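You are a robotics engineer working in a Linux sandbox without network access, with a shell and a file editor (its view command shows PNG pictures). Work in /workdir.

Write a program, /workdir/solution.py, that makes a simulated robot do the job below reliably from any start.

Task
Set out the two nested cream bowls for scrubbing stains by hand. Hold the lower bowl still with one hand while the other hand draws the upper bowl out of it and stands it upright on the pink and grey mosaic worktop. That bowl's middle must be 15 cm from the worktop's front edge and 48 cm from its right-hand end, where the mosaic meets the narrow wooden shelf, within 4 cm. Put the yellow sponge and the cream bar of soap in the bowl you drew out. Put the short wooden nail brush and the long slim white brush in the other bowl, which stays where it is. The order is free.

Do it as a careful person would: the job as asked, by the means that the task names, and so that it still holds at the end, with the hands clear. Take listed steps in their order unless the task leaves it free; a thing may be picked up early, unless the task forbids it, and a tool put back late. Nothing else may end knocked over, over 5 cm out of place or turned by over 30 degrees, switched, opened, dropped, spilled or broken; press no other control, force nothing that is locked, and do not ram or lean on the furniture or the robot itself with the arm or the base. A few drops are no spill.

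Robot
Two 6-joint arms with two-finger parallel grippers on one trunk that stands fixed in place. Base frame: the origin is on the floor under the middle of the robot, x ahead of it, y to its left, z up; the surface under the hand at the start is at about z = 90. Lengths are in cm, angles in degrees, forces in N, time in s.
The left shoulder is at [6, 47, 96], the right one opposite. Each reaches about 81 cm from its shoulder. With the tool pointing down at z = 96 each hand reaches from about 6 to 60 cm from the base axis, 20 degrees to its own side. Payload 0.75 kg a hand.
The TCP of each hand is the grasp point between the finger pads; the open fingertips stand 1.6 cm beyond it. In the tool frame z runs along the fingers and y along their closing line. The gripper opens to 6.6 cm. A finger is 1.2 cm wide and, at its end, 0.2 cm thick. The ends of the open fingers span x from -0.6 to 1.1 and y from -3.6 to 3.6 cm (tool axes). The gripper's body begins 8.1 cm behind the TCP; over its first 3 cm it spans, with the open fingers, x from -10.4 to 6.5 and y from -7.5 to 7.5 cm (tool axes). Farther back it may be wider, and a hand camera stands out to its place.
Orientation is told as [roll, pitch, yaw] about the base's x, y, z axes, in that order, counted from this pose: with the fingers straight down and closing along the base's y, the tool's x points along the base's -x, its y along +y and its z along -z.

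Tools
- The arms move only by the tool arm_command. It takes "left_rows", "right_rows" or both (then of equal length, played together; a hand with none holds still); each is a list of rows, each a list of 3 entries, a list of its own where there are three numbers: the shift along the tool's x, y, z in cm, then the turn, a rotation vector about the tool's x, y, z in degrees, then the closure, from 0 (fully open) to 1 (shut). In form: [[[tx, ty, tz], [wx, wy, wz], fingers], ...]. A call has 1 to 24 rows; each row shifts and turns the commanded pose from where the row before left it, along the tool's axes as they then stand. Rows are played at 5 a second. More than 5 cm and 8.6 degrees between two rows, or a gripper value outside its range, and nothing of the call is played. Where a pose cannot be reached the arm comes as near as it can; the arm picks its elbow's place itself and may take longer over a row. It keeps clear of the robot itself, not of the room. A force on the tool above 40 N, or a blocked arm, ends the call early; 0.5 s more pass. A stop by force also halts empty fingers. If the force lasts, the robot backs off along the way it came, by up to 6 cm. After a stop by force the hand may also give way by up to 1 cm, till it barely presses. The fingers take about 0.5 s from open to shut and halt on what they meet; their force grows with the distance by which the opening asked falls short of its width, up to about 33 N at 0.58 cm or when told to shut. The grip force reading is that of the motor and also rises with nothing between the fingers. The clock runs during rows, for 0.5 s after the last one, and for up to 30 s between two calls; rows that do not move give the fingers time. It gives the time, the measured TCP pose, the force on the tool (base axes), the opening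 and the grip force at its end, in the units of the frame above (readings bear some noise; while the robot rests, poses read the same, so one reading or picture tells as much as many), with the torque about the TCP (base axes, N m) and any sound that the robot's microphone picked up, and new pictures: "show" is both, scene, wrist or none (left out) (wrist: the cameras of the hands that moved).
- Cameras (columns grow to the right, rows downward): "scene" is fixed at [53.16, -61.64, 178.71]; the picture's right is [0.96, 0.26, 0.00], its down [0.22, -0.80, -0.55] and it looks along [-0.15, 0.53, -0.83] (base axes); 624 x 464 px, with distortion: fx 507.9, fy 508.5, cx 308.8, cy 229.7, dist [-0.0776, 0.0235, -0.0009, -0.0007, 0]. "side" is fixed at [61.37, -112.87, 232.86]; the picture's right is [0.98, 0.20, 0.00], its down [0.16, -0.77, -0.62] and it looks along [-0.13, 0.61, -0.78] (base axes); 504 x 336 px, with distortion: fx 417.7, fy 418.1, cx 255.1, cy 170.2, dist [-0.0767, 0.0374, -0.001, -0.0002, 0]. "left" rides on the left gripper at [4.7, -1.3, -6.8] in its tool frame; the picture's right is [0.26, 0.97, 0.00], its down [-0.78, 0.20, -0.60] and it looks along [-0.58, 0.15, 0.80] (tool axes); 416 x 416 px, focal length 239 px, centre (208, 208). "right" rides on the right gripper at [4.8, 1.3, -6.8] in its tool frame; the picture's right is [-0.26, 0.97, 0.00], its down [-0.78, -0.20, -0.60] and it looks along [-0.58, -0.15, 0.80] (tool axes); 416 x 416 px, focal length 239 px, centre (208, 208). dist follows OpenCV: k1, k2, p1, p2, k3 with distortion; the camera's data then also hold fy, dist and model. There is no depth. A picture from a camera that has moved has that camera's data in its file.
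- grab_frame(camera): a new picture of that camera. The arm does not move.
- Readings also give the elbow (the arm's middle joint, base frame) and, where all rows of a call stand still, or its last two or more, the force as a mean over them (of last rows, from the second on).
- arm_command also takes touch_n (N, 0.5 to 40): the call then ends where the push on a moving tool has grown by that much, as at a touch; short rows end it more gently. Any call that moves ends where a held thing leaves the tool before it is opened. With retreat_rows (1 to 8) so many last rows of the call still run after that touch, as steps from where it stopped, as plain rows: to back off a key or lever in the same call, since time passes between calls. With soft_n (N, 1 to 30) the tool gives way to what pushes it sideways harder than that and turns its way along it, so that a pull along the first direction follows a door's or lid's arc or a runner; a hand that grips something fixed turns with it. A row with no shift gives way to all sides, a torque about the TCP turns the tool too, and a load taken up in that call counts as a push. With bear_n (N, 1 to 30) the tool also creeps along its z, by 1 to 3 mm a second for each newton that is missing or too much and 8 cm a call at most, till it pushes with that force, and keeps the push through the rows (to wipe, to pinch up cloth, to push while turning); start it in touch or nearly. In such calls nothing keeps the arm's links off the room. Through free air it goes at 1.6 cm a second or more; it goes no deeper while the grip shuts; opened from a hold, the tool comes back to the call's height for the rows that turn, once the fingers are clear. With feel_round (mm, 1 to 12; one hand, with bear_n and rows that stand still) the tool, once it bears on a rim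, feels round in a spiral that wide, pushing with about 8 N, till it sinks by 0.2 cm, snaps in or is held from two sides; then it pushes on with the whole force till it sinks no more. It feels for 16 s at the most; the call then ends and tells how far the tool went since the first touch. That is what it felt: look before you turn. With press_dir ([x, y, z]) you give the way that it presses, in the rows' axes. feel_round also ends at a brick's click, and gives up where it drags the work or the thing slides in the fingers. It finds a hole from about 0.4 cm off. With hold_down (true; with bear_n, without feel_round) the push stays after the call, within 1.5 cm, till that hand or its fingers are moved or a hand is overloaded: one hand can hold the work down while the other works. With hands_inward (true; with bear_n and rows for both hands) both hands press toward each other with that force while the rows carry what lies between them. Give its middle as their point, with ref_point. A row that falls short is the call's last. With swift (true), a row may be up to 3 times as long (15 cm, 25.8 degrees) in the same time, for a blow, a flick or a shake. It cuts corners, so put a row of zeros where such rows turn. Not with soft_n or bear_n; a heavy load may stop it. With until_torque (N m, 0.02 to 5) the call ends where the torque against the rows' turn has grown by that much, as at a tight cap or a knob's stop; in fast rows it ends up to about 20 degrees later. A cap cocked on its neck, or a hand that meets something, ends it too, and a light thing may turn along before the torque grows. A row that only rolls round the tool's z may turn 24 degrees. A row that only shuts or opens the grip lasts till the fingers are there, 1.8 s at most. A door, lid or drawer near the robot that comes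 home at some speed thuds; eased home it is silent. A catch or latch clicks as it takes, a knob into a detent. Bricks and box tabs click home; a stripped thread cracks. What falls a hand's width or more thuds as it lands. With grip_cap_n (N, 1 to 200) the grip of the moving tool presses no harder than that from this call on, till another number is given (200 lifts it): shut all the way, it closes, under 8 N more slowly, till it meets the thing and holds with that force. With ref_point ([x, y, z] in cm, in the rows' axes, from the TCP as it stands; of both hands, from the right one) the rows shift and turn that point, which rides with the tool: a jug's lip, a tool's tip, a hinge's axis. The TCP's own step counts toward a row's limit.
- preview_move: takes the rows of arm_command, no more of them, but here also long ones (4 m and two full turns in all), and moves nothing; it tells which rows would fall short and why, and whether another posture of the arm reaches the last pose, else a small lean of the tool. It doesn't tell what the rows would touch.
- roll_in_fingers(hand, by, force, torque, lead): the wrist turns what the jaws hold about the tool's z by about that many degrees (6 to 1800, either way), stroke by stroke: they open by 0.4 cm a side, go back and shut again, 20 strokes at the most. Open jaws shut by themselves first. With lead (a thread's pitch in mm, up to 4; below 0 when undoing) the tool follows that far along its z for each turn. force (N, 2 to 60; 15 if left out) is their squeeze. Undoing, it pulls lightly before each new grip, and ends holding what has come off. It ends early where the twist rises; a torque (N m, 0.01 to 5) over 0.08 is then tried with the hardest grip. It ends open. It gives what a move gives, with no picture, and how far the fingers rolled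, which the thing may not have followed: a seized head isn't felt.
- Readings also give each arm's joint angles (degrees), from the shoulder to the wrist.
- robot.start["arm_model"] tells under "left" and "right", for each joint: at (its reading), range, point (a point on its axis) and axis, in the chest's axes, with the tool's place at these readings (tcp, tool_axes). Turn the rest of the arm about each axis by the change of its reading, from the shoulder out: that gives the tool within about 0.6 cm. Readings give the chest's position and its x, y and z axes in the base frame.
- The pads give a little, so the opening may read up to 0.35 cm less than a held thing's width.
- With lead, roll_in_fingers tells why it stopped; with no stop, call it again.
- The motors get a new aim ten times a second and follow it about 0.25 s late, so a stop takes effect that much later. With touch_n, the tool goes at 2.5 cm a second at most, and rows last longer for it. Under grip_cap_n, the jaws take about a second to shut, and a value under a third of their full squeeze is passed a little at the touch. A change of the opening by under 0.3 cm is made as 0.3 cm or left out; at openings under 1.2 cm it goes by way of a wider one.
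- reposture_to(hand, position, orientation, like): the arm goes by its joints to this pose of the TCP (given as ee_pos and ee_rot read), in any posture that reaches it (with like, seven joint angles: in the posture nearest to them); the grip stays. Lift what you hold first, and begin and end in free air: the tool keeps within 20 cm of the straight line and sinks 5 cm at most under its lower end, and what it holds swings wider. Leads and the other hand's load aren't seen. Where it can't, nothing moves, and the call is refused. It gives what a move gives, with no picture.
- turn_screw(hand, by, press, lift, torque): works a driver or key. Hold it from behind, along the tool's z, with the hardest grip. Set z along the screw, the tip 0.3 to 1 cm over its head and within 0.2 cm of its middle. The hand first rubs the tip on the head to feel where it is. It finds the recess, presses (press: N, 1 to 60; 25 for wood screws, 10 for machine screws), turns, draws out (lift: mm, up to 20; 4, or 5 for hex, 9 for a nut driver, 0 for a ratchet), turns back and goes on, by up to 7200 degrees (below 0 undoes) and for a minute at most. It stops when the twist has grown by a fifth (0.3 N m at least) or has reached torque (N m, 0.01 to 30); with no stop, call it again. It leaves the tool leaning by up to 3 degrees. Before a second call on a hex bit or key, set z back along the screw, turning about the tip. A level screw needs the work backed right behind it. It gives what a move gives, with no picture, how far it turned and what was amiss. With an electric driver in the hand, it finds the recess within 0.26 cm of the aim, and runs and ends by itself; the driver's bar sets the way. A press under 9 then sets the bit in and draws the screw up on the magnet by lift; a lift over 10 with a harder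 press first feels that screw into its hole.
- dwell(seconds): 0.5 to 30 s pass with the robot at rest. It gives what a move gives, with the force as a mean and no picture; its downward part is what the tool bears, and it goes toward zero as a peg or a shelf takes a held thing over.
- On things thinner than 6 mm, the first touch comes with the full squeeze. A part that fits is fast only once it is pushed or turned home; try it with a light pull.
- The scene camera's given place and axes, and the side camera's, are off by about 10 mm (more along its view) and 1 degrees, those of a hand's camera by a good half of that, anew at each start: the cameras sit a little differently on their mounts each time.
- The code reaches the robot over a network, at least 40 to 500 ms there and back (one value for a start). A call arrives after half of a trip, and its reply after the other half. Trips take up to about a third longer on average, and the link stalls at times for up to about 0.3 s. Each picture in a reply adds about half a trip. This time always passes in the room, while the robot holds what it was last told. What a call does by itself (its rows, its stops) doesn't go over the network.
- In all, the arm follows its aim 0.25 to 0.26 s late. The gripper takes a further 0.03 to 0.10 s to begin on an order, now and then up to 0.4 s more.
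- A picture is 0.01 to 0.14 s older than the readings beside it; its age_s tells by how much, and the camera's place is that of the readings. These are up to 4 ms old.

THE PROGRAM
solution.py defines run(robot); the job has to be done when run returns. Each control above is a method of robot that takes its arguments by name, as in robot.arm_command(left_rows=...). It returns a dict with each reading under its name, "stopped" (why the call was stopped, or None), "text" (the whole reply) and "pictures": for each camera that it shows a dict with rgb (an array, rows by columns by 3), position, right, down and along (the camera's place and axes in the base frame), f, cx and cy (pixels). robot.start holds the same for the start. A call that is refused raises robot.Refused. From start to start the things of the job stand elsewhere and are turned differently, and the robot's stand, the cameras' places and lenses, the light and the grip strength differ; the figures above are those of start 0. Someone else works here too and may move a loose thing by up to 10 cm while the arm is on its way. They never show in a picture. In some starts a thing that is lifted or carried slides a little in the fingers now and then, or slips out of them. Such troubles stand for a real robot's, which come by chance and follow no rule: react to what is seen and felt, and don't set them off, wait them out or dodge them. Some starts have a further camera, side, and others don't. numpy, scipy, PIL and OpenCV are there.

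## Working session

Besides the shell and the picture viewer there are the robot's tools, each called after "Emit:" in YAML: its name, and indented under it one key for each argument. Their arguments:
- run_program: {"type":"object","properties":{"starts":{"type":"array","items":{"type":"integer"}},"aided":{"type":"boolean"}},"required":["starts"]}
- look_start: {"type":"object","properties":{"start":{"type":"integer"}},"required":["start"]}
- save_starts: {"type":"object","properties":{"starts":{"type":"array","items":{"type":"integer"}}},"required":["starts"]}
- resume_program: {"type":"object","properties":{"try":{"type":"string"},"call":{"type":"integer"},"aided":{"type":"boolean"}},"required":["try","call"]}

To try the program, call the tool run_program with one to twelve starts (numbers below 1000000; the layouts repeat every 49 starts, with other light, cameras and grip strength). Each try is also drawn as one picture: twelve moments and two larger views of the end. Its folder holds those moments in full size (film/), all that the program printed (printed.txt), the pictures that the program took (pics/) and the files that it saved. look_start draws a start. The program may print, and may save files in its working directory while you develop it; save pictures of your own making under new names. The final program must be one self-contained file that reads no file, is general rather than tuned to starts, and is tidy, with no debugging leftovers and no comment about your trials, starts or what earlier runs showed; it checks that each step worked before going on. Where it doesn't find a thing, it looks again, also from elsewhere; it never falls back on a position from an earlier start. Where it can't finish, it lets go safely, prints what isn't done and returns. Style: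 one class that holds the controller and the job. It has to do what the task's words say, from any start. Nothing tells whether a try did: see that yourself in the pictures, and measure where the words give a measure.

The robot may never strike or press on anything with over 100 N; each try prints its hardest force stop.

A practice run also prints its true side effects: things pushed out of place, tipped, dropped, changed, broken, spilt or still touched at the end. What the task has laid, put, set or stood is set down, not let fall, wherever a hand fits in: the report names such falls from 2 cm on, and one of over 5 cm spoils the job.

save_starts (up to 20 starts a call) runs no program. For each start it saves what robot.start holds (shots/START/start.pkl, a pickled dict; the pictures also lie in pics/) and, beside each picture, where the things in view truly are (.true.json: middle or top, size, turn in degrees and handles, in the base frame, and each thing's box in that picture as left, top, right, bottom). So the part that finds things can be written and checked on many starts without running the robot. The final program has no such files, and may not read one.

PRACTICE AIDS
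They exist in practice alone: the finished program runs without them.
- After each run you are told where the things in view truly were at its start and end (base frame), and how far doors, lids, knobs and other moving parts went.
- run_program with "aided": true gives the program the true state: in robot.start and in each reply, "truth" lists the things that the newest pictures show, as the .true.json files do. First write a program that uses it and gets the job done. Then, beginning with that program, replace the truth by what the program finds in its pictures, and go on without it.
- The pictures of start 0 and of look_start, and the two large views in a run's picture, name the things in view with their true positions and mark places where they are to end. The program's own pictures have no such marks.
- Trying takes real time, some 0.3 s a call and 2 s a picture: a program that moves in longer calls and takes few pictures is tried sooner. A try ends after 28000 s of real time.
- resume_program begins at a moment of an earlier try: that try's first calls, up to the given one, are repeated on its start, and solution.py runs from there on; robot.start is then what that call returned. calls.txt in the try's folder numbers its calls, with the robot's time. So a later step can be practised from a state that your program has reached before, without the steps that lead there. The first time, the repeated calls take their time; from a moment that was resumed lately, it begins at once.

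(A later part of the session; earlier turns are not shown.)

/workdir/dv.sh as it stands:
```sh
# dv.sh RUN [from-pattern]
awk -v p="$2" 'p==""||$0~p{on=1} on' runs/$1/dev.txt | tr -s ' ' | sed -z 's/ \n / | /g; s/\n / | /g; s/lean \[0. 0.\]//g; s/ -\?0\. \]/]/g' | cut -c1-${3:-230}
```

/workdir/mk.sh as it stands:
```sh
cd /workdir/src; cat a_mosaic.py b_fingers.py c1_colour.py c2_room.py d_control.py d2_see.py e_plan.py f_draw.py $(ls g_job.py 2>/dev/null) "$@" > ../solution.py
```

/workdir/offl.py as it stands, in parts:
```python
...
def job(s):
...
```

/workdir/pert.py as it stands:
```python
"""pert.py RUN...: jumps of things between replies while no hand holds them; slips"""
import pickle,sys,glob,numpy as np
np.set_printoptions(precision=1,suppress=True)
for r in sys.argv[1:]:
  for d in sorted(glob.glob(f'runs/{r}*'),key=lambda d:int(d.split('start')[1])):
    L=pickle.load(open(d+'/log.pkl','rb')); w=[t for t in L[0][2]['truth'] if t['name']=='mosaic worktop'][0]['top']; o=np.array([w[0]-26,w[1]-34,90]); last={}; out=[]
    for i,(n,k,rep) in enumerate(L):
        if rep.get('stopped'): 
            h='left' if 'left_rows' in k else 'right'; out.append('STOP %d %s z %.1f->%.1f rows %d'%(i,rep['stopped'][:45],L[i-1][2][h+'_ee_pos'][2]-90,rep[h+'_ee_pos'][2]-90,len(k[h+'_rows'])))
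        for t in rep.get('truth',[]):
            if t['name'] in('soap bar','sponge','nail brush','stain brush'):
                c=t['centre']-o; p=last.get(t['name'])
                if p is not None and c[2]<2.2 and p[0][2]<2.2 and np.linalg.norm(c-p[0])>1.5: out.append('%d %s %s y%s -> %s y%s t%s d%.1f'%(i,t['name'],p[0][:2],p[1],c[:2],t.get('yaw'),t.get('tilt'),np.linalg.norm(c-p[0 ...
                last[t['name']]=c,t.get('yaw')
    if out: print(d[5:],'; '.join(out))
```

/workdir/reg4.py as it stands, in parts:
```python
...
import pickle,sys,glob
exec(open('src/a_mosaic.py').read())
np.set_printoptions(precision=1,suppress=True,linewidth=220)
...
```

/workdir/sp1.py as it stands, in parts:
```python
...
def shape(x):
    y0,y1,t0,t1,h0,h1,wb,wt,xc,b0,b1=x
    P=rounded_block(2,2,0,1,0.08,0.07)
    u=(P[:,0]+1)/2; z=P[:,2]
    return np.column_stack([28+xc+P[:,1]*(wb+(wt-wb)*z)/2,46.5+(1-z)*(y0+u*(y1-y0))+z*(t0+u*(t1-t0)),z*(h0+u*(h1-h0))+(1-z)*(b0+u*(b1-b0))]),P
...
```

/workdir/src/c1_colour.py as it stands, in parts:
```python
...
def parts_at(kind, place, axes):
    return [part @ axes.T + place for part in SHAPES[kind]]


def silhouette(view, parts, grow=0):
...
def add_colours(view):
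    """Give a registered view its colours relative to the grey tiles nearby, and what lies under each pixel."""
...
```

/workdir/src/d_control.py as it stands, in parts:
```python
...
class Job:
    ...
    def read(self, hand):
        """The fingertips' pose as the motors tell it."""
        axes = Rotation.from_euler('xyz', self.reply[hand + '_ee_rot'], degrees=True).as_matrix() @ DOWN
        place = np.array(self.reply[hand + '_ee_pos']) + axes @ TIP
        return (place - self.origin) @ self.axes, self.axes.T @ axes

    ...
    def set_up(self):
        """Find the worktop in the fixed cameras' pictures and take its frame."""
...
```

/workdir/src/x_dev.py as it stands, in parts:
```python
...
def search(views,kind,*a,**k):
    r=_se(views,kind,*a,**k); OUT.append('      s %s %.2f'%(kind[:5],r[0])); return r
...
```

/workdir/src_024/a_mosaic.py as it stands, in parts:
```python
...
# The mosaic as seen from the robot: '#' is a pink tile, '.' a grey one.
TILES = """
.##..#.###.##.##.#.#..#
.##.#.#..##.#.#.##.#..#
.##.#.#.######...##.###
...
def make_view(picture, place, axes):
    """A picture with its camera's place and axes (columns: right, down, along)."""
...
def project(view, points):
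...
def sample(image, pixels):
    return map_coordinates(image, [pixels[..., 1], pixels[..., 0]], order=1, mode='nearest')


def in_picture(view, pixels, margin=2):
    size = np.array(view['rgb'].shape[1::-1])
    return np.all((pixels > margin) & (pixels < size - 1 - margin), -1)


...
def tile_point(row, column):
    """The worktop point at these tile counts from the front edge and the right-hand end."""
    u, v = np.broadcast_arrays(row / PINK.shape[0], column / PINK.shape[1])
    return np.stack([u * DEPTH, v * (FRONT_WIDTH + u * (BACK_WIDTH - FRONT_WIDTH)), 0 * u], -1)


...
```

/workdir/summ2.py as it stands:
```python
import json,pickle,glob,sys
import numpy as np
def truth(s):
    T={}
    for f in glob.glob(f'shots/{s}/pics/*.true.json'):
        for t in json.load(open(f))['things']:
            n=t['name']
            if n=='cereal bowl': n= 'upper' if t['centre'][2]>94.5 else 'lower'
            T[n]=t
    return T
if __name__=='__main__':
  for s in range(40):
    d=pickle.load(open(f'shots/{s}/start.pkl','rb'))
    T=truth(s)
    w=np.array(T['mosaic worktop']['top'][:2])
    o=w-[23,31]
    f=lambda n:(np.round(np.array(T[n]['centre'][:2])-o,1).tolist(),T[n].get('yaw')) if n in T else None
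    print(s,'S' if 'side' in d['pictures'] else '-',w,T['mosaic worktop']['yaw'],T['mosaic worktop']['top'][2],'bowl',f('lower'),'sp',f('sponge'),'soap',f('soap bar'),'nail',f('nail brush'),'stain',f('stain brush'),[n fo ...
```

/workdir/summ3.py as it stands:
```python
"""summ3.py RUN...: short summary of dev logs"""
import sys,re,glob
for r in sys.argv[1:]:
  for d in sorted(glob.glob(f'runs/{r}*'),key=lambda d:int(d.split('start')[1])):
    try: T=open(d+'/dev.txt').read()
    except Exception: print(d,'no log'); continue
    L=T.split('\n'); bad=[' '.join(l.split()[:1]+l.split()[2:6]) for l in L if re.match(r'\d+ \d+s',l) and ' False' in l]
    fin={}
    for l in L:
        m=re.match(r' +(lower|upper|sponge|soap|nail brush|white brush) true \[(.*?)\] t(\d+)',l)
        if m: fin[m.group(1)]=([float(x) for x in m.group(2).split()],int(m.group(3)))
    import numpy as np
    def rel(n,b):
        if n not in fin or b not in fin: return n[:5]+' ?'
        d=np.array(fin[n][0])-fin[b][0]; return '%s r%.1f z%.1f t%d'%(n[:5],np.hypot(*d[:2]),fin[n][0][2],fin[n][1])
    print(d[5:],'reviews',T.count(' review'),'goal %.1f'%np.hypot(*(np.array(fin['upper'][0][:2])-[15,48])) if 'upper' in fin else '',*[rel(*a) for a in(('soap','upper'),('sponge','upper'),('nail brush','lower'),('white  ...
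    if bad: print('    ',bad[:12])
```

```bash
cd /workdir && cat > til2.py <<'E'
from offl import *
rows=[list(r) for r in TILES.split()]
Q=[(i,j) for i,r in enumerate(rows) for j,c in enumerate(r)]
acc={q:[] for q in Q}
for s in range(40):
    try: j=job(s)
    except Exception as e: continue
    th=j.things; j.set_up()
    for cam,pose in j.fixed.items():
        v=make_view(j.robot.start['pictures'][cam],*pose); v=add_colours({**v,'hidden':np.zeros(v['rgb'].shape[:2],bool)})
        cov=silhouette(v,[p for n,ps in th.items() for p in parts_at(n,*ps)],2)|v['hidden']
        for i,k in Q:
            r,c=len(rows)-1-i,len(rows[0])-1-k
            P=tile_point(r+np.array([.4,.5,.6])[:,None],c+np.array([.4,.5,.6])[None]).reshape(-1,3)
            px=project(v,P); ok=in_picture(v,px)&(sample(cov*1.,px)==0)
            if ok.sum()>2: acc[i,k].append(np.median(sample(v['colour'][...,1],px[ok])))
for (i,j),a in acc.items():
    m=np.median(a) if a else np.nan
    if rows[i][j]=='?' or (i,j) in((15,9),(18,1)) or (a and len(a)>1 and (m>.09)!=(rows[i][j]=='#')): print(i,j,rows[i][j],len(a),round(float(m),2))
E
timeout 550 python til2.py
```

```text
10 5 ? 28 0.0
10 6 ? 0 nan
10 7 ? 0 nan
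10 8 ? 0 nan
10 9 ? 34 0.31
11 5 ? 29 0.26
11 6 ? 0 nan
11 7 ? 0 nan
11 8 ? 0 nan
11 9 ? 28 0.25
13 10 ? 28 0.32
13 11 ? 29 -0.0
13 12 ? 4 0.27
13 13 ? 0 nan
14 9 . 27 0.27
14 11 ? 19 0.31
14 12 ? 0 nan
14 13 ? 0 nan
15 9 . 31 0.22
15 10 ? 29 0.25
15 11 ? 29 0.01
15 12 ? 3 -0.01
15 13 ? 0 nan
15 14 . 4 0.27
16 11 ? 31 0.24
16 12 ? 14 0.0
16 13 . 8 0.19
18 1 # 56 0.15
```

```bash
cd /workdir && cat > p3.py <<'E'
import re
s=open('src/a_mosaic.py').read(); m=re.search(r'TILES = """\n(.*?)\n"""',s,re.S); R=[list(r) for r in m.group(1).split()]
for (i,j),c in {(10,5):'.',(10,6):'#',(10,7):'#',(10,8):'.',(10,9):'#',(11,5):'#',(11,6):'.',(11,7):'.',(11,8):'#',(11,9):'#',(13,10):'#',(13,11):'.',(13,12):'#',(13,13):'.',(14,9):'#',(14,11):'#',(14,12):'.',(14,13):'.',(15,9):'#',(15,10):'#',(15,11):'.',(15,12):'.',(15,13):'.',(15,14):'#',(16,11):'#',(16,12):'.',(16,13):'#'}.items(): R[i][j]=c
t='\n'.join(''.join(r) for r in R); assert '?' not in t; print(t)
open('src/a_mosaic.py','w').write(s.replace(m.group(1),t))
E
python p3.py; sh mk.sh x_dev.py; python -c "import solution"
```

```text
.##..#.###.##.##.#.#..#
.##.#.#..##.#.#.##.#..#
.##.#.#.######...##.###
..#.#.#.##.#..#.#.#.##.
.###.#####.#...######.#
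###..##.###.##..#.##.#.
#.#..##.#.#.#.###.#.###
###.#.####.#..#.##.#.#.
.##.#.##.##.#.#.##.####
#.##.##.###.###.#.##.##
#..##.##.##.#.##.#.#.#.
##.#.#..##.#.#..##.#.##
.#.#.##..#.##.#..#.#.#.
.#..#####.#.#..###.##.#
##.##..#.#.#...#.##.#..
#####.#.###...###.#.#..
#.####.#.#.#.###.#.#.#.
#.##.###..#.###.#...##.
.#.###.##.##.#.####.#.#
###.#.##...#...###.#.##
```

Emit:
run_program:
  starts: [53,57,58,59,60,61,62,64,65,67,70,72]
  aided: true

```text
start 53: the program ran to its end; ended at 339 s after 211 calls; force stops 0; side effects: none; picture: runs/025_start53/film.png
truly, at the start (base frame, cm): cereal bowl middle [42.4, -11.0, 93.4], turned -90.0 degrees; cereal bowl middle [42.4, -11.0, 95.9], turned -108.0 degrees; mosaic worktop top [54.0, -6.0, 90.0], turned -90.0 degrees; nail brush middle [58.6, -17.5, 91.7], turned -134.0 degrees; stain brush middle [49.4, -35.0, 91.3], turned -109.0 degrees; sponge middle [56.0, 6.5, 91.4]; soap bar middle [47.1, 24.2, 91.0], turned 59.0 degrees
truly, at the end (base frame, cm): cereal bowl middle [42.4, -10.6, 93.4], turned -92.0 degrees; cereal bowl middle [41.4, 8.6, 93.4], turned -109.0 degrees; mosaic worktop top [54.0, -6.0, 90.0], turned -90.0 degrees; nail brush middle [42.2, -11.0, 93.5], turned -165.0 degrees; stain brush middle [38.8, -10.2, 96.1], turned -52.0 degrees; sponge middle [41.4, 8.6, 95.2]; soap bar middle [41.3, 8.7, 92.8], turned 14.0 degrees
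truly, parts that move: tap lever turns from 0 (shut) to 90 (open) degrees: 0 at the start, 0 to 0 on the way, 0 at the end; tap spout turns from 0 (shut) to 40 (open) degrees: 0 at the start, 0 to 0 on the way, 0 at the end

start 57: the program ran to its end; ended at 406 s after 229 calls; force stops 0; side effects: none; picture: runs/025_start57/film.png
truly, at the start (base frame, cm): cereal bowl middle [37.5, -6.0, 93.4], turned -90.0 degrees; cereal bowl middle [37.5, -6.0, 95.9], turned -108.0 degrees; mosaic worktop top [49.0, -1.0, 90.0], turned -90.0 degrees; nail brush middle [42.5, -19.0, 91.7], turned -90.0 degrees; stain brush middle [28.3, -26.6, 91.2], turned -90.0 degrees; sponge middle [51.0, 11.5, 91.4]; soap bar middle [42.5, 30.2, 91.0], turned 100.0 degrees
truly, at the end (base frame, cm): cereal bowl middle [37.4, -5.9, 93.4], turned -90.0 degrees; cereal bowl middle [36.9, 13.5, 93.4], turned -110.0 degrees; mosaic worktop top [49.0, -1.0, 90.0], turned -90.0 degrees; nail brush middle [37.6, -6.4, 93.6], turned -163.0 degrees; stain brush middle [40.0, -4.8, 96.0], turned 56.0 degrees; sponge middle [36.4, 13.0, 95.2]; soap bar middle [36.8, 13.4, 92.8], turned -31.0 degrees; soap box lid middle [65.5, -46.2, 90.4], turned -90.0 degrees
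truly, parts that move: tap spout turns from 0 (shut) to 40 (open) degrees: 0 at the start, 0 to 0 on the way, 0 at the end; tap lever turns from 0 (shut) to 90 (open) degrees: 0 at the start, 0 to 0 on the way, 0 at the end

start 58: the program ran to its end; ended at 328 s after 207 calls; force stops 0; side effects: none; picture: runs/025_start58/film.png
truly, at the start (base frame, cm): cereal bowl middle [38.3, -6.0, 93.4], turned -90.0 degrees; cereal bowl middle [38.3, -6.0, 95.9], turned -108.0 degrees; mosaic worktop top [49.0, -1.0, 90.0], turned -90.0 degrees; nail brush middle [55.0, -21.2, 91.7], turned -144.0 degrees; stain brush middle [30.8, -21.4, 91.3], turned -118.0 degrees; sponge middle [51.0, 11.5, 91.4]; soap bar middle [42.5, 30.0, 91.0], turned -88.0 degrees; tap spout middle [70.5, 54.1, 114.8], turned to 0.0 degrees (shut 0.0, open 40.0)
truly, at the end (base frame, cm): cereal bowl middle [38.2, -5.8, 93.4], turned -90.0 degrees; cereal bowl middle [36.8, 14.0, 93.4], turned -110.0 degrees; mosaic worktop top [49.0, -1.0, 90.0], turned -90.0 degrees; nail brush middle [38.5, -6.3, 93.6], turned -150.0 degrees; stain brush middle [40.5, -4.0, 96.1], turned 89.0 degrees; sponge middle [37.3, 14.1, 95.2]; soap bar middle [37.0, 13.9, 92.8], turned -89.0 degrees
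truly, parts that move: tap spout turns from 0 (shut) to 40 (open) degrees: 0 at the start, 0 to 0 on the way, 0 at the end; tap lever turns from 0 (shut) to 90 (open) degrees: 0 at the start, 0 to 0 on the way, 0 at the end

start 59: the program ran to its end; ended at 363 s after 208 calls; force stops 0; side effects: none; picture: runs/025_start59/film.png
truly, at the start (base frame, cm): cereal bowl middle [38.3, -6.0, 93.4], turned -90.0 degrees; cereal bowl middle [38.3, -6.0, 95.9], turned -108.0 degrees; mosaic worktop top [49.0, -1.0, 90.0], turned -90.0 degrees; nail brush middle [42.9, -31.3, 91.7], turned -92.0 degrees; stain brush middle [28.5, -19.7, 91.2], turned -104.0 degrees; sponge middle [51.0, 11.5, 91.4]; soap bar middle [43.1, 30.4, 91.0], turned 24.0 degrees; tap spout middle [70.5, 54.1, 114.8], turned to 0.0 degrees (shut 0.0, open 40.0)
truly, at the end (base frame, cm): cereal bowl middle [38.4, -6.0, 93.4], turned -89.0 degrees; cereal bowl middle [36.6, 13.8, 93.4], turned -109.0 degrees; mosaic worktop top [49.0, -1.0, 90.0], turned -90.0 degrees; nail brush middle [38.5, -6.4, 93.6], turned -164.0 degrees; stain brush middle [40.9, -4.7, 96.2], turned 75.0 degrees; sponge middle [37.1, 14.0, 95.2]; soap bar middle [36.7, 13.7, 92.8], turned 31.0 degrees; soap box lid middle [65.5, -46.2, 90.4], turned -90.0 degrees
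truly, parts that move: tap spout turns from 0 (shut) to 40 (open) degrees: 0 at the start, 0 to 0 on the way, 0 at the end

start 60: the program ran to its end; ended at 307 s after 208 calls; force stops 0; side effects: none; picture: runs/025_start60/film.png
truly, at the start (base frame, cm): cereal bowl middle [37.1, -6.0, 93.4], turned -90.0 degrees; cereal bowl middle [37.1, -6.0, 95.9], turned -108.0 degrees; mosaic worktop top [49.0, -1.0, 90.0], turned -90.0 degrees; nail brush middle [51.4, -23.4, 91.7], turned -95.0 degrees; stain brush middle [31.9, -21.9, 91.3], turned 89.0 degrees; sponge middle [51.0, 11.5, 91.4]; soap bar middle [42.6, 28.2, 91.0], turned 171.0 degrees; tap spout middle [70.5, 54.1, 114.8], turned to 0.0 degrees (shut 0.0, open 40.0)
truly, at the end (base frame, cm): cereal bowl middle [36.9, -5.8, 93.4], turned -90.0 degrees; cereal bowl middle [36.3, 13.9, 93.4], turned -111.0 degrees; mosaic worktop top [49.0, -1.0, 90.0], turned -90.0 degrees; nail brush middle [37.0, -6.4, 93.6], turned 179.0 degrees; stain brush middle [37.4, -7.2, 96.2], turned 14.0 degrees; sponge middle [36.2, 14.7, 95.2]
truly, parts that move: tap spout turns from 0 (shut) to 40 (open) degrees: 0 at the start, 0 to 0 on the way, 0 at the end

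start 61: the program ran to its end; ended at 447 s after 274 calls; force stops 0; side effects: none; picture: runs/025_start61/film.png
truly, at the start (base frame, cm): cereal bowl middle [37.5, -6.0, 93.4], turned -90.0 degrees; cereal bowl middle [37.5, -6.0, 95.9], turned -108.0 degrees; mosaic worktop top [49.0, -1.0, 90.0], turned -90.0 degrees; nail brush middle [31.4, -20.8, 91.7], turned 8.0 degrees; stain brush middle [33.9, -27.8, 91.3], turned 73.0 degrees; sponge middle [51.0, 11.5, 91.4]; soap bar middle [48.5, 27.7, 91.0], turned 7.0 degrees
truly, at the end (base frame, cm): cereal bowl middle [37.5, -5.7, 93.4], turned -90.0 degrees; cereal bowl middle [36.3, 14.1, 93.4], turned -110.0 degrees; mosaic worktop top [49.0, -1.0, 90.0], turned -90.0 degrees; nail brush middle [37.7, -6.2, 93.6], turned 31.0 degrees; stain brush middle [39.5, -4.0, 96.1], turned 83.0 degrees; sponge middle [36.8, 14.3, 95.3]; soap bar middle [36.5, 14.0, 92.8], turned 75.0 degrees
truly, parts that move: tap lever turns from 0 (shut) to 90 (open) degrees: 0 at the start, 0 to 0 on the way, 0 at the end; tap spout turns from 0 (shut) to 40 (open) degrees: 0 at the start, 0 to 0 on the way, 0 at the end

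start 62: the program ran to its end; ended at 296 s after 205 calls; force stops 0; side effects: none; picture: runs/025_start62/film.png
truly, at the start (base frame, cm): cereal bowl middle [37.0, -6.0, 93.4], turned -90.0 degrees; cereal bowl middle [37.0, -6.0, 95.9], turned -108.0 degrees; mosaic worktop top [49.0, -1.0, 90.0], turned -90.0 degrees; nail brush middle [55.5, -16.6, 91.7], turned 27.0 degrees; stain brush middle [34.4, -28.4, 91.3], turned -32.0 degrees; sponge middle [51.0, 11.5, 91.4]; soap bar middle [29.4, 28.7, 91.0], turned -137.0 degrees; soap box lid middle [65.5, -46.2, 90.4], turned -90.0 degrees
truly, at the end (base frame, cm): cereal bowl middle [36.8, -5.6, 93.4], turned -90.0 degrees; cereal bowl middle [36.2, 13.7, 93.4], turned -111.0 degrees; mosaic worktop top [49.0, -1.0, 90.0], turned -90.0 degrees; nail brush middle [36.7, -6.0, 93.5], turned 0.0 degrees; stain brush middle [33.5, -4.4, 96.0], turned -66.0 degrees; sponge middle [36.3, 14.8, 95.2]; soap bar middle [36.3, 13.6, 92.8], turned -150.0 degrees
truly, parts that move: tap lever turns from 0 (shut) to 90 (open) degrees: 0 at the start, 0 to 0 on the way, 0 at the end; tap spout turns from 0 (shut) to 40 (open) degrees: 0 at the start, 0 to 0 on the way, 0 at the end

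start 64: the program ran to its end; ended at 332 s after 221 calls; force stops 0; side effects: none; picture: runs/025_start64/film.png
truly, at the start (base frame, cm): cereal bowl middle [44.4, -6.0, 93.4], turned -90.0 degrees; cereal bowl middle [44.4, -6.0, 95.9], turned -108.0 degrees; mosaic worktop top [54.0, -1.0, 90.0], turned -90.0 degrees; nail brush middle [62.6, -24.9, 91.7], turned 93.0 degrees; stain brush middle [37.4, -24.5, 91.3], turned -126.0 degrees; sponge middle [56.0, 11.5, 91.4]; soap bar middle [49.7, 30.0, 91.0], turned -2.0 degrees
truly, at the end (base frame, cm): cereal bowl middle [44.4, -5.6, 93.4], turned -90.0 degrees; cereal bowl middle [41.8, 13.1, 93.4], turned -105.0 degrees; mosaic worktop top [54.0, -1.0, 90.0], turned -90.0 degrees; nail brush middle [44.5, -5.6, 93.5], turned 48.0 degrees; stain brush middle [45.9, -3.5, 96.3], turned 101.0 degrees; sponge middle [41.8, 13.1, 95.2]; soap bar middle [41.7, 12.9, 92.8], turned 15.0 degrees
truly, parts that move: tap lever turns from 0 (shut) to 90 (open) degrees: 0 at the start, 0 to 0 on the way, 0 at the end; tap spout turns from 0 (shut) to 40 (open) degrees: 0 at the start, 0 to 0 on the way, 0 at the end; worktop light switch turns from 0 (shut) to 12 (open) degrees: 0 at the start, 0 to 0 on the way, 0 at the end; ceiling light switch turns from 0 (shut) to 12 (open) degrees: 0 at the start, 0 to 0 on the way, 0 at the end

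start 65: the program ran to its end; ended at 291 s after 211 calls; force stops 0; side effects: none; picture: runs/025_start65/film.png
truly, at the start (base frame, cm): cereal bowl middle [43.3, -6.0, 93.4], turned -90.0 degrees; cereal bowl middle [43.3, -6.0, 95.9], turned -108.0 degrees; mosaic worktop top [54.0, -1.0, 90.0], turned -90.0 degrees; nail brush middle [43.9, -20.7, 91.7], turned 14.0 degrees; stain brush middle [36.3, -30.3, 91.3], turned -77.0 degrees; sponge middle [56.0, 11.5, 91.4]; soap bar middle [55.6, 28.4, 91.0], turned 3.0 degrees
truly, at the end (base frame, cm): cereal bowl middle [43.5, -5.5, 93.4], turned -90.0 degrees; cereal bowl middle [41.2, 13.3, 93.4], turned -106.0 degrees; mosaic worktop top [54.0, -1.0, 90.0], turned -90.0 degrees; nail brush middle [42.9, -5.3, 93.6], turned 61.0 degrees; stain brush middle [42.1, -7.5, 96.1], turned -76.0 degrees; sponge middle [41.2, 13.5, 95.2]; soap bar middle [41.0, 13.0, 92.8], turned 105.0 degrees
truly, parts that move: tap lever turns from 0 (shut) to 90 (open) degrees: 0 at the start, 0 to 0 on the way, 0 at the end; tap spout turns from 0 (shut) to 40 (open) degrees: 0 at the start, 0 to 0 on the way, 0 at the end

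start 67: the program ran to its end; ended at 327 s after 209 calls; force stops 0; side effects: none; picture: runs/025_start67/film.png
truly, at the start (base frame, cm): cereal bowl middle [38.1, -1.0, 93.4], turned -90.0 degrees; cereal bowl middle [38.1, -1.0, 95.9], turned -108.0 degrees; mosaic worktop top [49.0, 4.0, 90.0], turned -90.0 degrees; nail brush middle [34.7, -19.4, 91.7], turned 41.0 degrees; stain brush middle [49.5, -25.8, 91.3], turned 55.0 degrees; sponge middle [51.0, 16.5, 91.4]; soap bar middle [44.5, 32.8, 91.0], turned -154.0 degrees; soap box lid middle [65.5, -41.2, 90.4], turned -90.0 degrees
truly, at the end (base frame, cm): cereal bowl middle [38.0, -0.7, 93.4], turned -91.0 degrees; cereal bowl middle [36.0, 18.6, 93.4], turned -112.0 degrees; mosaic worktop top [49.0, 4.0, 90.0], turned -90.0 degrees; nail brush middle [37.6, -0.5, 93.5], turned 59.0 degrees; stain brush middle [37.1, 0.4, 96.3], turned -145.0 degrees; sponge middle [36.2, 18.5, 95.3]; soap bar middle [36.0, 18.6, 92.8], turned -75.0 degrees
truly, parts that move: tap lever turns from 0 (shut) to 90 (open) degrees: 0 at the start, 0 to 0 on the way, 0 at the end; tap spout turns from 0 (shut) to 40 (open) degrees: 0 at the start, 0 to 0 on the way, 0 at the end

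start 70: the program ran to its end; ended at 377 s after 229 calls; force stops 0; side effects: none; picture: runs/025_start70/film.png
truly, at the start (base frame, cm): cereal bowl middle [38.9, -6.0, 93.4], turned -90.0 degrees; cereal bowl middle [38.9, -6.0, 95.9], turned -108.0 degrees; mosaic worktop top [49.0, -1.0, 90.0], turned -90.0 degrees; nail brush middle [42.0, -31.8, 91.7], turned -160.0 degrees; stain brush middle [30.8, -28.8, 91.2], turned 26.0 degrees; sponge middle [51.0, 11.5, 91.4]; soap bar middle [50.3, 30.1, 91.0], turned -107.0 degrees; tap spout middle [70.5, 54.1, 114.8], turned to 0.0 degrees (shut 0.0, open 40.0)
truly, at the end (base frame, cm): cereal bowl middle [39.0, -5.6, 93.4], turned -90.0 degrees; cereal bowl middle [35.7, 13.7, 93.4], turned -100.0 degrees; mosaic worktop top [49.0, -1.0, 90.0], turned -90.0 degrees; nail brush middle [39.6, -5.8, 93.6], turned -120.0 degrees; stain brush middle [40.1, -3.0, 96.1], turned 114.0 degrees; sponge middle [35.1, 13.6, 95.2]; soap bar middle [35.8, 14.3, 92.9], turned -165.0 degrees; soap box lid middle [65.5, -46.2, 90.4], turned -90.0 degrees
truly, parts that move: tap spout turns from 0 (shut) to 40 (open) degrees: 0 at the start, 0 to 0 on the way, 0 at the end; tap lever turns from 0 (shut) to 90 (open) degrees: 0 at the start, 0 to 0 on the way, 0 at the end

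start 72: the program ran to its end; ended at 386 s after 212 calls; force stops 0; side effects: none; picture: runs/025_start72/film.png
truly, at the start (base frame, cm): cereal bowl middle [37.8, -1.0, 93.4], turned -90.0 degrees; cereal bowl middle [37.8, -1.0, 95.9], turned -108.0 degrees; mosaic worktop top [49.0, 4.0, 90.0], turned -90.0 degrees; nail brush middle [39.5, -16.2, 91.7], turned 171.0 degrees; stain brush middle [35.9, -23.3, 91.3], turned 100.0 degrees; sponge middle [51.0, 16.5, 91.4]; soap bar middle [30.4, 33.2, 91.0], turned 23.0 degrees; soap box lid middle [65.5, -41.2, 90.4], turned -90.0 degrees
truly, at the end (base frame, cm): cereal bowl middle [37.6, -0.9, 93.4], turned -91.0 degrees; cereal bowl middle [36.6, 18.7, 93.4], turned -113.0 degrees; mosaic worktop top [49.0, 4.0, 90.0], turned -90.0 degrees; nail brush middle [38.1, -1.3, 93.6], turned -137.0 degrees; stain brush middle [39.0, 0.8, 96.2], turned 79.0 degrees; sponge middle [35.8, 19.0, 95.2]; soap bar middle [36.7, 18.7, 92.8], turned 106.0 degrees
truly, parts that move: tap lever turns from 0 (shut) to 90 (open) degrees: 0 at the start, 0 to 0 on the way, 0 at the end; tap spout turns from 0 (shut) to 40 (open) degrees: 0 at the start, 0 to 0 on the way, 0 at the end
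```

```bash
cd /workdir && sed -i "s/if re.match(r'\\\\d+ \\\\d+s',l) and ' False' in l/if re.match(r'\\\\d+ \\\\d+s',l) and ' False' in l and 'shut_on' not in l/" summ3.py && python summ3.py 025; python tipst.py 025; for d in runs/025*; do grep -E "note_arrival|review|lay " $d/dev.txt | awk '{printf "%s:%s ", $1,$3}'; echo; done
```

```text
025_start53 | reviews | 6 | goal 1.7 | soap r0.1 z2.8 t3 | spong r0.0 z5.2 t0 | nail  r0.4 z3.5 t7 | white r3.6 z6.1 t27 | 0 stops | 
025_start57 | reviews | 7 | goal 1.2 | soap r0.1 z2.8 t1 | spong r0.7 z5.2 t0 | nail  r0.5 z3.6 t8 | white r2.8 z6.0 t38 | 0 stops | 
     ['81 watch soap False', '81 take left soap False', '134 look left False', '136 look left False']
025_start58 | reviews | 6 | goal 1.6 | soap r0.2 z2.8 t2 | spong r0.5 z5.2 t0 | nail  r0.6 z3.6 t10 | white r2.9 z6.1 t20 | 0 stops | 
025_start59 | reviews | 6 | goal 1.6 | soap r0.1 z2.8 t1 | spong r0.5 z5.2 t0 | nail  r0.4 z3.6 t6 | white r2.8 z6.2 t19 | 0 stops | 
025_start60 | reviews | 6 | goal 1.9 | soap r0.1 z2.8 t1 | spong r0.8 z5.2 t0 | nail  r0.6 z3.6 t10 | white r1.5 z6.2 t23 | 0 stops | 
025_start61 | reviews | 9 | goal 2.0 | soap r0.2 z2.8 t3 | spong r0.5 z5.3 t0 | nail  r0.5 z3.6 t9 | white r2.6 z6.1 t25 | 1 stops | 
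     ['40 watch_bowl upper bowl False', '40 grip_upper_bowl False l [10.32', '112 watch soap False', '112 take left soap False', '231 take right white brush']
025_start62 | reviews | 6 | goal 1.9 | soap r0.1 z2.8 t2 | spong r1.1 z5.2 t0 | nail  r0.4 z3.5 t7 | white r3.5 z6.0 t27 | 0 stops | 
025_start64 | reviews | 7 | goal 1.2 | soap r0.2 z2.8 t2 | spong r0.0 z5.2 t0 | nail  r0.1 z3.5 t0 | white r2.6 z6.3 t17 | 0 stops | 
     ['75 watch soap False', '75 take left soap False']
025_start65 | reviews | 6 | goal 1.8 | soap r0.4 z2.8 t5 | spong r0.2 z5.2 t0 | nail  r0.6 z3.6 t9 | white r2.4 z6.1 t21 | 0 stops | 
025_start67 | reviews | 6 | goal 2.1 | soap r0.0 z2.8 t1 | spong r0.2 z5.3 t0 | nail  r0.4 z3.5 t8 | white r1.4 z6.3 t19 | 0 stops | 
     ['13 look right False']
025_start70 | reviews | 7 | goal 2.4 | soap r0.6 z2.9 t9 | spong r0.6 z5.2 t0 | nail  r0.6 z3.6 t9 | white r2.8 z6.1 t22 | 1 stops | 
025_start72 | reviews | 6 | goal 1.6 | soap r0.1 z2.8 t1 | spong r0.9 z5.2 t0 | nail  r0.6 z3.6 t11 | white r2.2 z6.2 t59 | 0 stops | 
025_start53  True lagz -0.16 -1.26 rise 0.16 0.29 up z 6.9 t8 / 7.0 t8 rz 6.36 6.30 6.31 lower moved 0.3 0.3 0.3 w 0.63
025_start57  True lagz 0.38 -0.60 rise 0.37 0.48 up z 6.9 t7 / 7.0 t7 rz 6.45 6.26 6.29 lower moved 0.1 0.1 0.1 w 0.60
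025_start58  True lagz -0.14 -1.32 rise 0.16 0.30 up z 7.0 t7 / 7.1 t7 rz 6.28 6.27 6.27 lower moved 0.1 0.1 0.1 w 0.60
025_start59  True lagz -0.07 -1.28 rise 0.12 0.26 up z 6.7 t6 / 6.8 t6 rz 6.33 6.31 6.32 lower moved 0.0 0.1 0.2 w 0.61
025_start60  True lagz -0.26 -1.32 rise 0.29 0.46 up z 6.7 t6 / 6.9 t6 rz 6.48 6.31 6.30 lower moved 0.1 0.1 0.1 w 0.65
025_start61  True lagz 0.55 -0.49 rise 0.31 0.45 up z 7.1 t6 / 7.3 t6 rz 6.33 6.31 6.32 lower moved 0.1 0.2 0.1 w 0.62
025_start62  True lagz 0.51 -0.53 rise 0.29 0.48 up z 6.7 t6 / 6.6 t4 rz 6.50 6.47 6.37 lower moved 0.1 0.1 0.2 w 0.64
025_start64  True lagz -0.48 -1.47 rise 0.31 0.43 up z 7.4 t11 / 7.6 t11 rz 6.35 6.29 6.28 lower moved 0.3 0.3 0.3 w 0.60
025_start65  True lagz 0.71 -0.46 rise 0.13 0.24 up z 7.1 t10 / 7.2 t10 rz 6.46 6.37 6.29 lower moved 0.1 0.2 0.2 w 0.65
025_start67  True lagz 0.44 -0.48 rise 0.42 0.55 up z 6.9 t7 / 7.0 t6 rz 6.36 6.33 6.34 lower moved 0.2 0.2 0.4 w 0.64
025_start70  True lagz -0.08 -1.11 rise 0.29 0.38 up z 6.8 t6 / 6.9 t6 rz 6.50 6.30 6.32 lower moved 0.2 0.4 0.4 w 0.65
025_start72  True lagz 0.38 -0.54 rise 0.48 0.62 up z 7.1 t7 / 7.2 t7 rz 6.53 6.34 6.34 lower moved 0.0 0.1 0.0 w 0.62
10:review 70:review 98:lay 99:note_arrival 105:review 133:lay 134:note_arrival 140:review 170:lay 171:note_arrival 177:review 202:lay 203:note_arrival 209:review 
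14:review 76:review 88:review 114:lay 115:note_arrival 121:review 153:lay 154:note_arrival 160:review 185:lay 186:note_arrival 192:review 220:lay 221:note_arrival 227:review 
12:review 65:review 92:lay 93:note_arrival 99:review 127:lay 128:note_arrival 134:review 164:lay 165:note_arrival 171:review 197:lay 198:note_arrival 205:review 
12:review 67:review 94:lay 95:note_arrival 101:review 129:lay 130:note_arrival 136:review 164:lay 165:note_arrival 171:review 199:lay 200:note_arrival 206:review 
14:review 68:review 95:lay 96:note_arrival 102:review 129:lay 130:note_arrival 136:review 167:lay 168:note_arrival 174:review 199:lay 200:note_arrival 206:review 
14:review 50:review 107:review 119:review 148:lay 149:note_arrival 155:review 180:lay 181:note_arrival 187:review 214:lay 215:note_arrival 221:review 238:review 265:lay 266:note_arrival 272:review 
12:review 65:review 92:lay 93:note_arrival 99:review 127:lay 128:note_arrival 134:review 163:lay 164:note_arrival 170:review 196:lay 197:note_arrival 203:review 
12:review 70:review 82:review 109:lay 110:note_arrival 116:review 143:lay 144:note_arrival 150:review 180:lay 181:note_arrival 187:review 212:lay 213:note_arrival 219:review 
12:review 68:review 94:lay 95:note_arrival 101:review 130:lay 131:note_arrival 138:review 167:lay 168:note_arrival 174:review 202:lay 203:note_arrival 209:review 
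10:review 72:review 100:lay 101:note_arrival 107:review 133:lay 134:note_arrival 140:review 166:lay 167:note_arrival 173:review 200:lay 201:note_arrival 207:review 
12:review 72:review 87:lay 93:review 123:lay 124:note_arrival 130:review 155:lay 156:note_arrival 162:review 188:lay 189:note_arrival 195:review 220:lay 221:note_arrival 227:review 
14:review 75:review 102:lay 103:note_arrival 109:review 137:lay 138:note_arrival 144:review 169:lay 170:note_arrival 176:review 203:lay 204:note_arrival 210:review 
```

```bash
cd /workdir && sh dv.sh 025_start61 'hold_lower' 260 | head -8; echo; sh dv.sh 025_start61 '^22[0-9] ' 260 | head -8; echo; sh dv.sh 025_start70 '^7[0-9] ' 260 | head -12; tail -3 runs/025_start70/dev.txt runs/025_start61/dev.txt; cat runs/025_start70/printed.txt | head
```

```text
34 52s hold_lower_bowl True l [ 7.89 58.11 21.96] lag [-0.13 0.24 0.68] w 6.59 r [18.32 22.51 6.53] lag [0.02 0.08 0.84] w 1.44 | lower true [14.5 29.1 3.4] t1 err [-0.13 0.14]  | upper true [14.2 29.4 5.9] t1 err [-0.07 0.04] 
40 61s watch_bowl upper bowl False l [10.32 36.25 10.57] lag [-0.09 -0.07 0.3 ] w 2.61 r [18.38 22.39 6.38] lag [ 0.07 -0.03 0.69] w 1.40 | upper true [14.2 29.5 5.9] t0 err [-0.07 -0.06] 
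40 61s grip_upper_bowl False l [10.32 36.25 10.57] lag [-0.09 -0.07 0.3 ] w 2.61 r [18.38 22.39 6.38] lag [ 0.07 -0.03 0.69] w 1.40 | lower true [14.4 29.2 3.4] t0 err [-0.03 0.04]  | upper true [14.2 29.5 5.9] t0 err [-0.07 -0.06] 
41 64s let_go left l [10.38 36.31 10.66] lag [-0.03 -0.01 0.39] w 2.61
43 67s let_go right r [18.37 22.4 6.37] lag [ 0.06 -0.02 0.68] w 1.44 | s lower 0.99 | f stack n4 0.79 | f lower n4 0.44 | s stack 1.18 | s spong 1.72 | f spong n4 0.96 | s soap 1.59 | f soap n4 0.72 | s nail 1.29 | f nail n4 0.83 | s white 0.85 | f white n4 0
50 76s review | lower true [14.5 29.2 3.4] t0 err [-0.3 0.14]  | sponge true [28. 46.5 1.4] t0 err [ 0.02 0.02] -0 | soap true [25.5 62.7 1. ] t0 err [0.02 0.08] -1 | nail brush true [ 8.4 14.2 1.7] t0 err [-0.15 -0.17] 1 | white brush true [10.9 7.2 1.3] t0 e
53 86s watch_bowl lower bowl True l [ 8.16 58.25 21.06] lag [-0.05 0.06 0.22] w 6.59 r [20.11 19.14 13.45] lag [-0.29 -0.15 0.22] w 1.40 | lower true [14.5 29.2 3.4] t0 err [-0.18 0.06] 
56 90s watch_bowl lower bowl True l [ 8.16 58.26 21.1 ] lag [-0.05 0.07 0.26] w 6.59 r [19. 21.35 7.5 ] lag [ 0.06 -0.08 0.21] w 1.40 | lower true [14.5 29.2 3.4] t0 err [-0.16 0.09] 

221 357s review | lower true [14.5 29.3 3.4] t0 err [-0.06 -0.05]  | sponge true [13.8 49.3 5.3] t0 err [0.27 0.03 0.21] -60 | soap true [13.5 49. 2.8] t3 err [ 0.45 -0.05 -0.09] 0 | nail brush true [14.6 28.8 3.6] t8 err [ 0.09 -0.33 0.16] 1 | white brush tru
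223 367s watch white brush True | white brush true [10.9 7.2 1.3] t0 err [0.03 0.3] -1 | f white n1 0.62
226 371s watch white brush True | white brush true [10.9 7.2 1.3] t0 err [0.04 0.28] -1
229 378s shut_on right white brush True r [13.69 6.09 0.24] lag [-0.29 0.12 -0.35] w 1.21 | white brush true [10.9 7.1 1.3] t0 err [0.07 0.18] 0
231 383s let_go right r [12.13 6.67 8.41] lag [ 0.01 0. -0.03] w 4.02
231 383s take right white brush False r [12.13 6.67 8.41] lag [ 0.01 0. -0.03] w 4.02 | white brush true [10.8 7.3 1.3] t0 err [1.5 0.32 8.08] -8 | s lower 1.09 | f lower n4 0.76 | s upper 1.05 | f upper n4 0.69 | s spong 0.00 | s soap 0.09 | s nail 0.01 | s w
238 390s review | lower true [14.5 29.3 3.4] t0 err [-0.04 -0.01]  | sponge true [13.8 49.3 5.3] t0 err [0.21 0.04 0.21] -60 | soap true [13.5 49. 2.8] t3 err [ 0.44 0. -0.09] 0 | nail brush true [14.6 28.8 3.6] t8 err [ 0.13 -0.3 0.16] 1 | white brush true [1
240 398s watch white brush True | white brush true [10.8 7.3 1.3] t0 err [0.06 0.19] -2 | f white n1 0.87

72 108s review | lower true [15.9 29.3 3.4] t0 err [ 0.08 0.05]  | sponge true [28. 46.5 1.4] t0 err [ 0.1 0.07] 1 | soap true [27.3 65.1 1. ] t0 err [-0.02 -0.09] 1 | nail brush true [19. 3.2 1.7] t0 err [ 0.11 0.15] -0 | white brush true [7.8 6.2 1.2] t1 err
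74 117s watch soap True | soap true [27.3 65.1 1. ] t0 err [ 0.02 -0.19] 0 | f soap n1 0.90
77 121s watch soap True | soap true [27.3 65.1 1. ] t0 err [-0.08 -0.12] -0
81 129s shut_on left soap True l [27.15 64.99 0.26] lag [0.18 0.17 0.09] w 4.56 | soap true [27.3 65. 1. ] t0 err [-0.1 -0.02] -0
82 131s take left soap True l [27.21 65.12 8.79] lag [ 0.02 0.11 -0.36] w 4.56 | soap true [27.4 65.1 9.5] t0 err [-0.18 -0.04 -0.06] 0
84 135s let_go left l [19.44 56.02 9.22] lag [ 0.01 0.01 -0.01] w 5.44
86 142s shut_on left soap False l [13.02 48.94 9.31] lag [-0.14 0.1 0.16] w 0.00 | soap true [25.3 53.4 1. ] t0 err [-5.87 2.61 8.88] -8
87 145s let_go left l [13.02 48.93 9.31] lag [-0.14 0.09 0.16] w 6.55
87 145s lay left soap upper bowl l [13.02 48.93 9.31] lag [-0.14 0.09 0.16] w 6.55 | soap true [25.3 53.4 1. ] t0 err [-5.87 2.61 8.88] -8 | upper true [13.2 48.7 3.4] t0 err [-0.04 0.14]  | s lower 1.16 | f lower n4 0.60 | s upper 1.05 | f upper n4 0.65 | s s
93 149s review | lower true [15.9 29.3 3.4] t0 err [ 0.04 0.06]  | sponge true [28. 46.5 1.4] t0 err [ 0.25 0.06] 1 | soap true [25.3 53.4 1. ] t0 err [-0.12 0.04] 1 | nail brush true [19. 3.2 1.7] t0 err [ 0.09 0.11] 0 | white brush true [7.8 6.2 1.2] t1 err 
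95 157s watch soap True | soap true [25.3 53.4 1. ] t0 err [-0.2 0.02] 4 | f soap n1 0.89
99 162s watch soap True | soap true [25.3 53.4 1. ] t0 err [-0.22 0.04] 1tail: option used in invalid context -- 3
```

```bash
cd /workdir && sh mk.sh && awk 'length>120{print FILENAME":"FNR": "length": "$0}' src/[a-g]*.py; cat > unused.py <<'E'
import ast,re,collections
s=open('solution.py').read(); T=ast.parse(s)
use=collections.Counter([n.id for n in ast.walk(T) if isinstance(n,ast.Name) and isinstance(n.ctx,ast.Load)]+[n.attr for n in ast.walk(T) if isinstance(n,ast.Attribute) and isinstance(n.ctx,ast.Load)])
defs=[n.name for n in ast.walk(T) if isinstance(n,(ast.FunctionDef,ast.ClassDef))]+[a.asname or a.name for n in ast.walk(T) if isinstance(n,(ast.Import,ast.ImportFrom)) for a in n.names]+[n.id for n in ast.walk(T) if isinstance(n,ast.Name) and isinstance(n.ctx,ast.Store)]+[n.attr for n in ast.walk(T) if isinstance(n,ast.Attribute) and isinstance(n.ctx,ast.Store)]
print('unused',sorted({d for d in defs if not use[d]}))
for f in ast.walk(T):
    if isinstance(f,ast.FunctionDef):
        L={n.id for n in ast.walk(f) if isinstance(n,ast.Name) and isinstance(n.ctx,ast.Load)}
        S={n.id for n in ast.walk(f) if isinstance(n,ast.Name) and isinstance(n.ctx,ast.Store)}|{a.arg for a in f.args.args}
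        if S-L-{'_'}: print(f.name,S-L-{'_'})
print(len(s.splitlines()),'lines')
E
python unused.py; python pert.py 020 021 022 024 025 2>&1 | tail -40
```

```text
src/c1_colour.py:25: 130: HANDLE = np.array([[-7.8, -0.1, 0.6], [-5.3, -0.2, 1.0], [-3, -0.33, 1.65], [-1, -0.36, 1.76], [1, -0.29, 1.65], [4, -0.05, 1.4]])
src/c1_colour.py:175: 123:         inside = np.vstack([circle(6.8, top - 0.3, 16), circle(3.5, top - 0.3, 8), circle(5.8, 3, 8), circle(3.2, 0.8, 6)])
src/c2_room.py:22: 123:     cv2.fillPoly(wall, [((np.vstack([[0, 0], PROFILE, HOLLOW[::-1]]) + [0, 8]) * 20).round().astype(np.int32)[:, ::-1]], 1)
src/d2_see.py:68: 126:             self.nested = fit_lying(views, 'stack', place, 0, covers)[2] > fit_lying(views, 'lower bowl', place, 0, covers)[2]
src/e_plan.py:122: 121:         return min((option._replace(cost=option.cost + cost, above=above) for option, (cost, above) in zip(found, ways)),
src/f_draw.py:20: 122:         """Ways for the right hand to hold the lower bowl's rim: their cost, the outward direction and the tool's axes."""
src/f_draw.py:82: 122:         if not (views and self.watch_bowl('lower bowl', views) and self.settle('right', *self.at_rim(hold, 8.7, 8.2), 0.3)
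src/g_job.py:5: 122:         """Bring the open fingers round a thing, watching it on the way. False if it has moved or they don't get there."""
src/g_job.py:146: 122:             print(f'Not done: the {name} is not ' + (f'in the {ERRANDS[name][1]}' if name in ERRANDS else 'in its place'))
unused ['Job', '_', '__init__', 'run']
1714 lines
020_start12 STOP 82 stopped in row 6 (left hand): the held thing  z 2.0->7.8 rows 8
020_start13 75 soap bar [ 6.4 63.7] y-137.0 -> [12.3 64.6] y-147.0 t0 d6.0; 76 soap bar [12.3 64.6] y-147.0 -> [14.7 64.9] y-146.0 t0 d2.4
021_start15 75 soap bar [21.7 65. ] y-2.0 -> [28.9 66.9] y-3.0 t0 d7.4
021_start17 74 soap bar [14.6 65.2] y155.0 -> [20.  62.7] y155.0 t0 d6.0; 75 soap bar [20.  62.7] y155.0 -> [22.2 61.7] y155.0 t0 d2.4
021_start20 STOP 76 stopped in row 5 (left hand): the held thing  z 2.5->7.5 rows 8
021_start21 75 soap bar [27.3 65.1] y-107.0 -> [20.5 64.2] y-106.0 t0 d6.9
021_start22 STOP 83 stopped in row 6 (left hand): the held thing  z 1.7->7.7 rows 8
021_start24 71 soap bar [19.6 62.5] y-90.0 -> [18.3 67.1] y-89.0 t0 d4.8
022_start20 70 soap bar [11.7 62.6] y124.0 -> [16.8 59.8] y122.0 t0 d5.8; STOP 88 stopped in row 5 (left hand): the held thing  z 2.9->7.7 rows 8
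022_start29 78 soap bar [ 5.7 63.7] y-30.0 -> [10.1 62.1] y-30.0 t0 d4.7; 79 soap bar [10.1 62.1] y-30.0 -> [14.1 60.7] y-30.0 t0 d4.2
022_start33 81 soap bar [13.  62.9] y157.0 -> [16.3 58.8] y167.0 t0 d5.3
024_start7 STOP 164 stopped in row 6 (right hand): the held thing z 2.4->8.9 rows 10
024_start17 STOP 80 stopped in row 8 (left hand): the held thing  z 1.7->10.2 rows 8; 80 soap bar [14.6 65.2] y155.0 -> [12.7 66.1] y158.0 t0 d2.1
024_start35 74 soap bar [13.3 64.2] y158.0 -> [ 9.3 63.2] y163.0 t0 d4.1; 75 soap bar [ 9.3 63.2] y163.0 -> [ 6.4 62.5] y164.0 t0 d3.0
024_start37 STOP 152 stopped in row 6 (right hand): the held thing z 2.7->6.9 rows 11
025_start57 79 soap bar [19.5 65.2] y100.0 -> [14.  67.2] y98.0 t0 d5.9
025_start61 110 soap bar [25.5 62.7] y7.0 -> [18.9 65.7] y8.0 t0 d7.2; STOP 230 stopped in row 8 (right hand): the held thing z 1.8->10.0 rows 9
025_start64 73 soap bar [21.7 65. ] y-2.0 -> [27.2 61.9] y4.0 t0 d6.3
025_start70 STOP 83 stopped in row 7 (left hand): the held thing  z 10.5->10.9 rows 11
```

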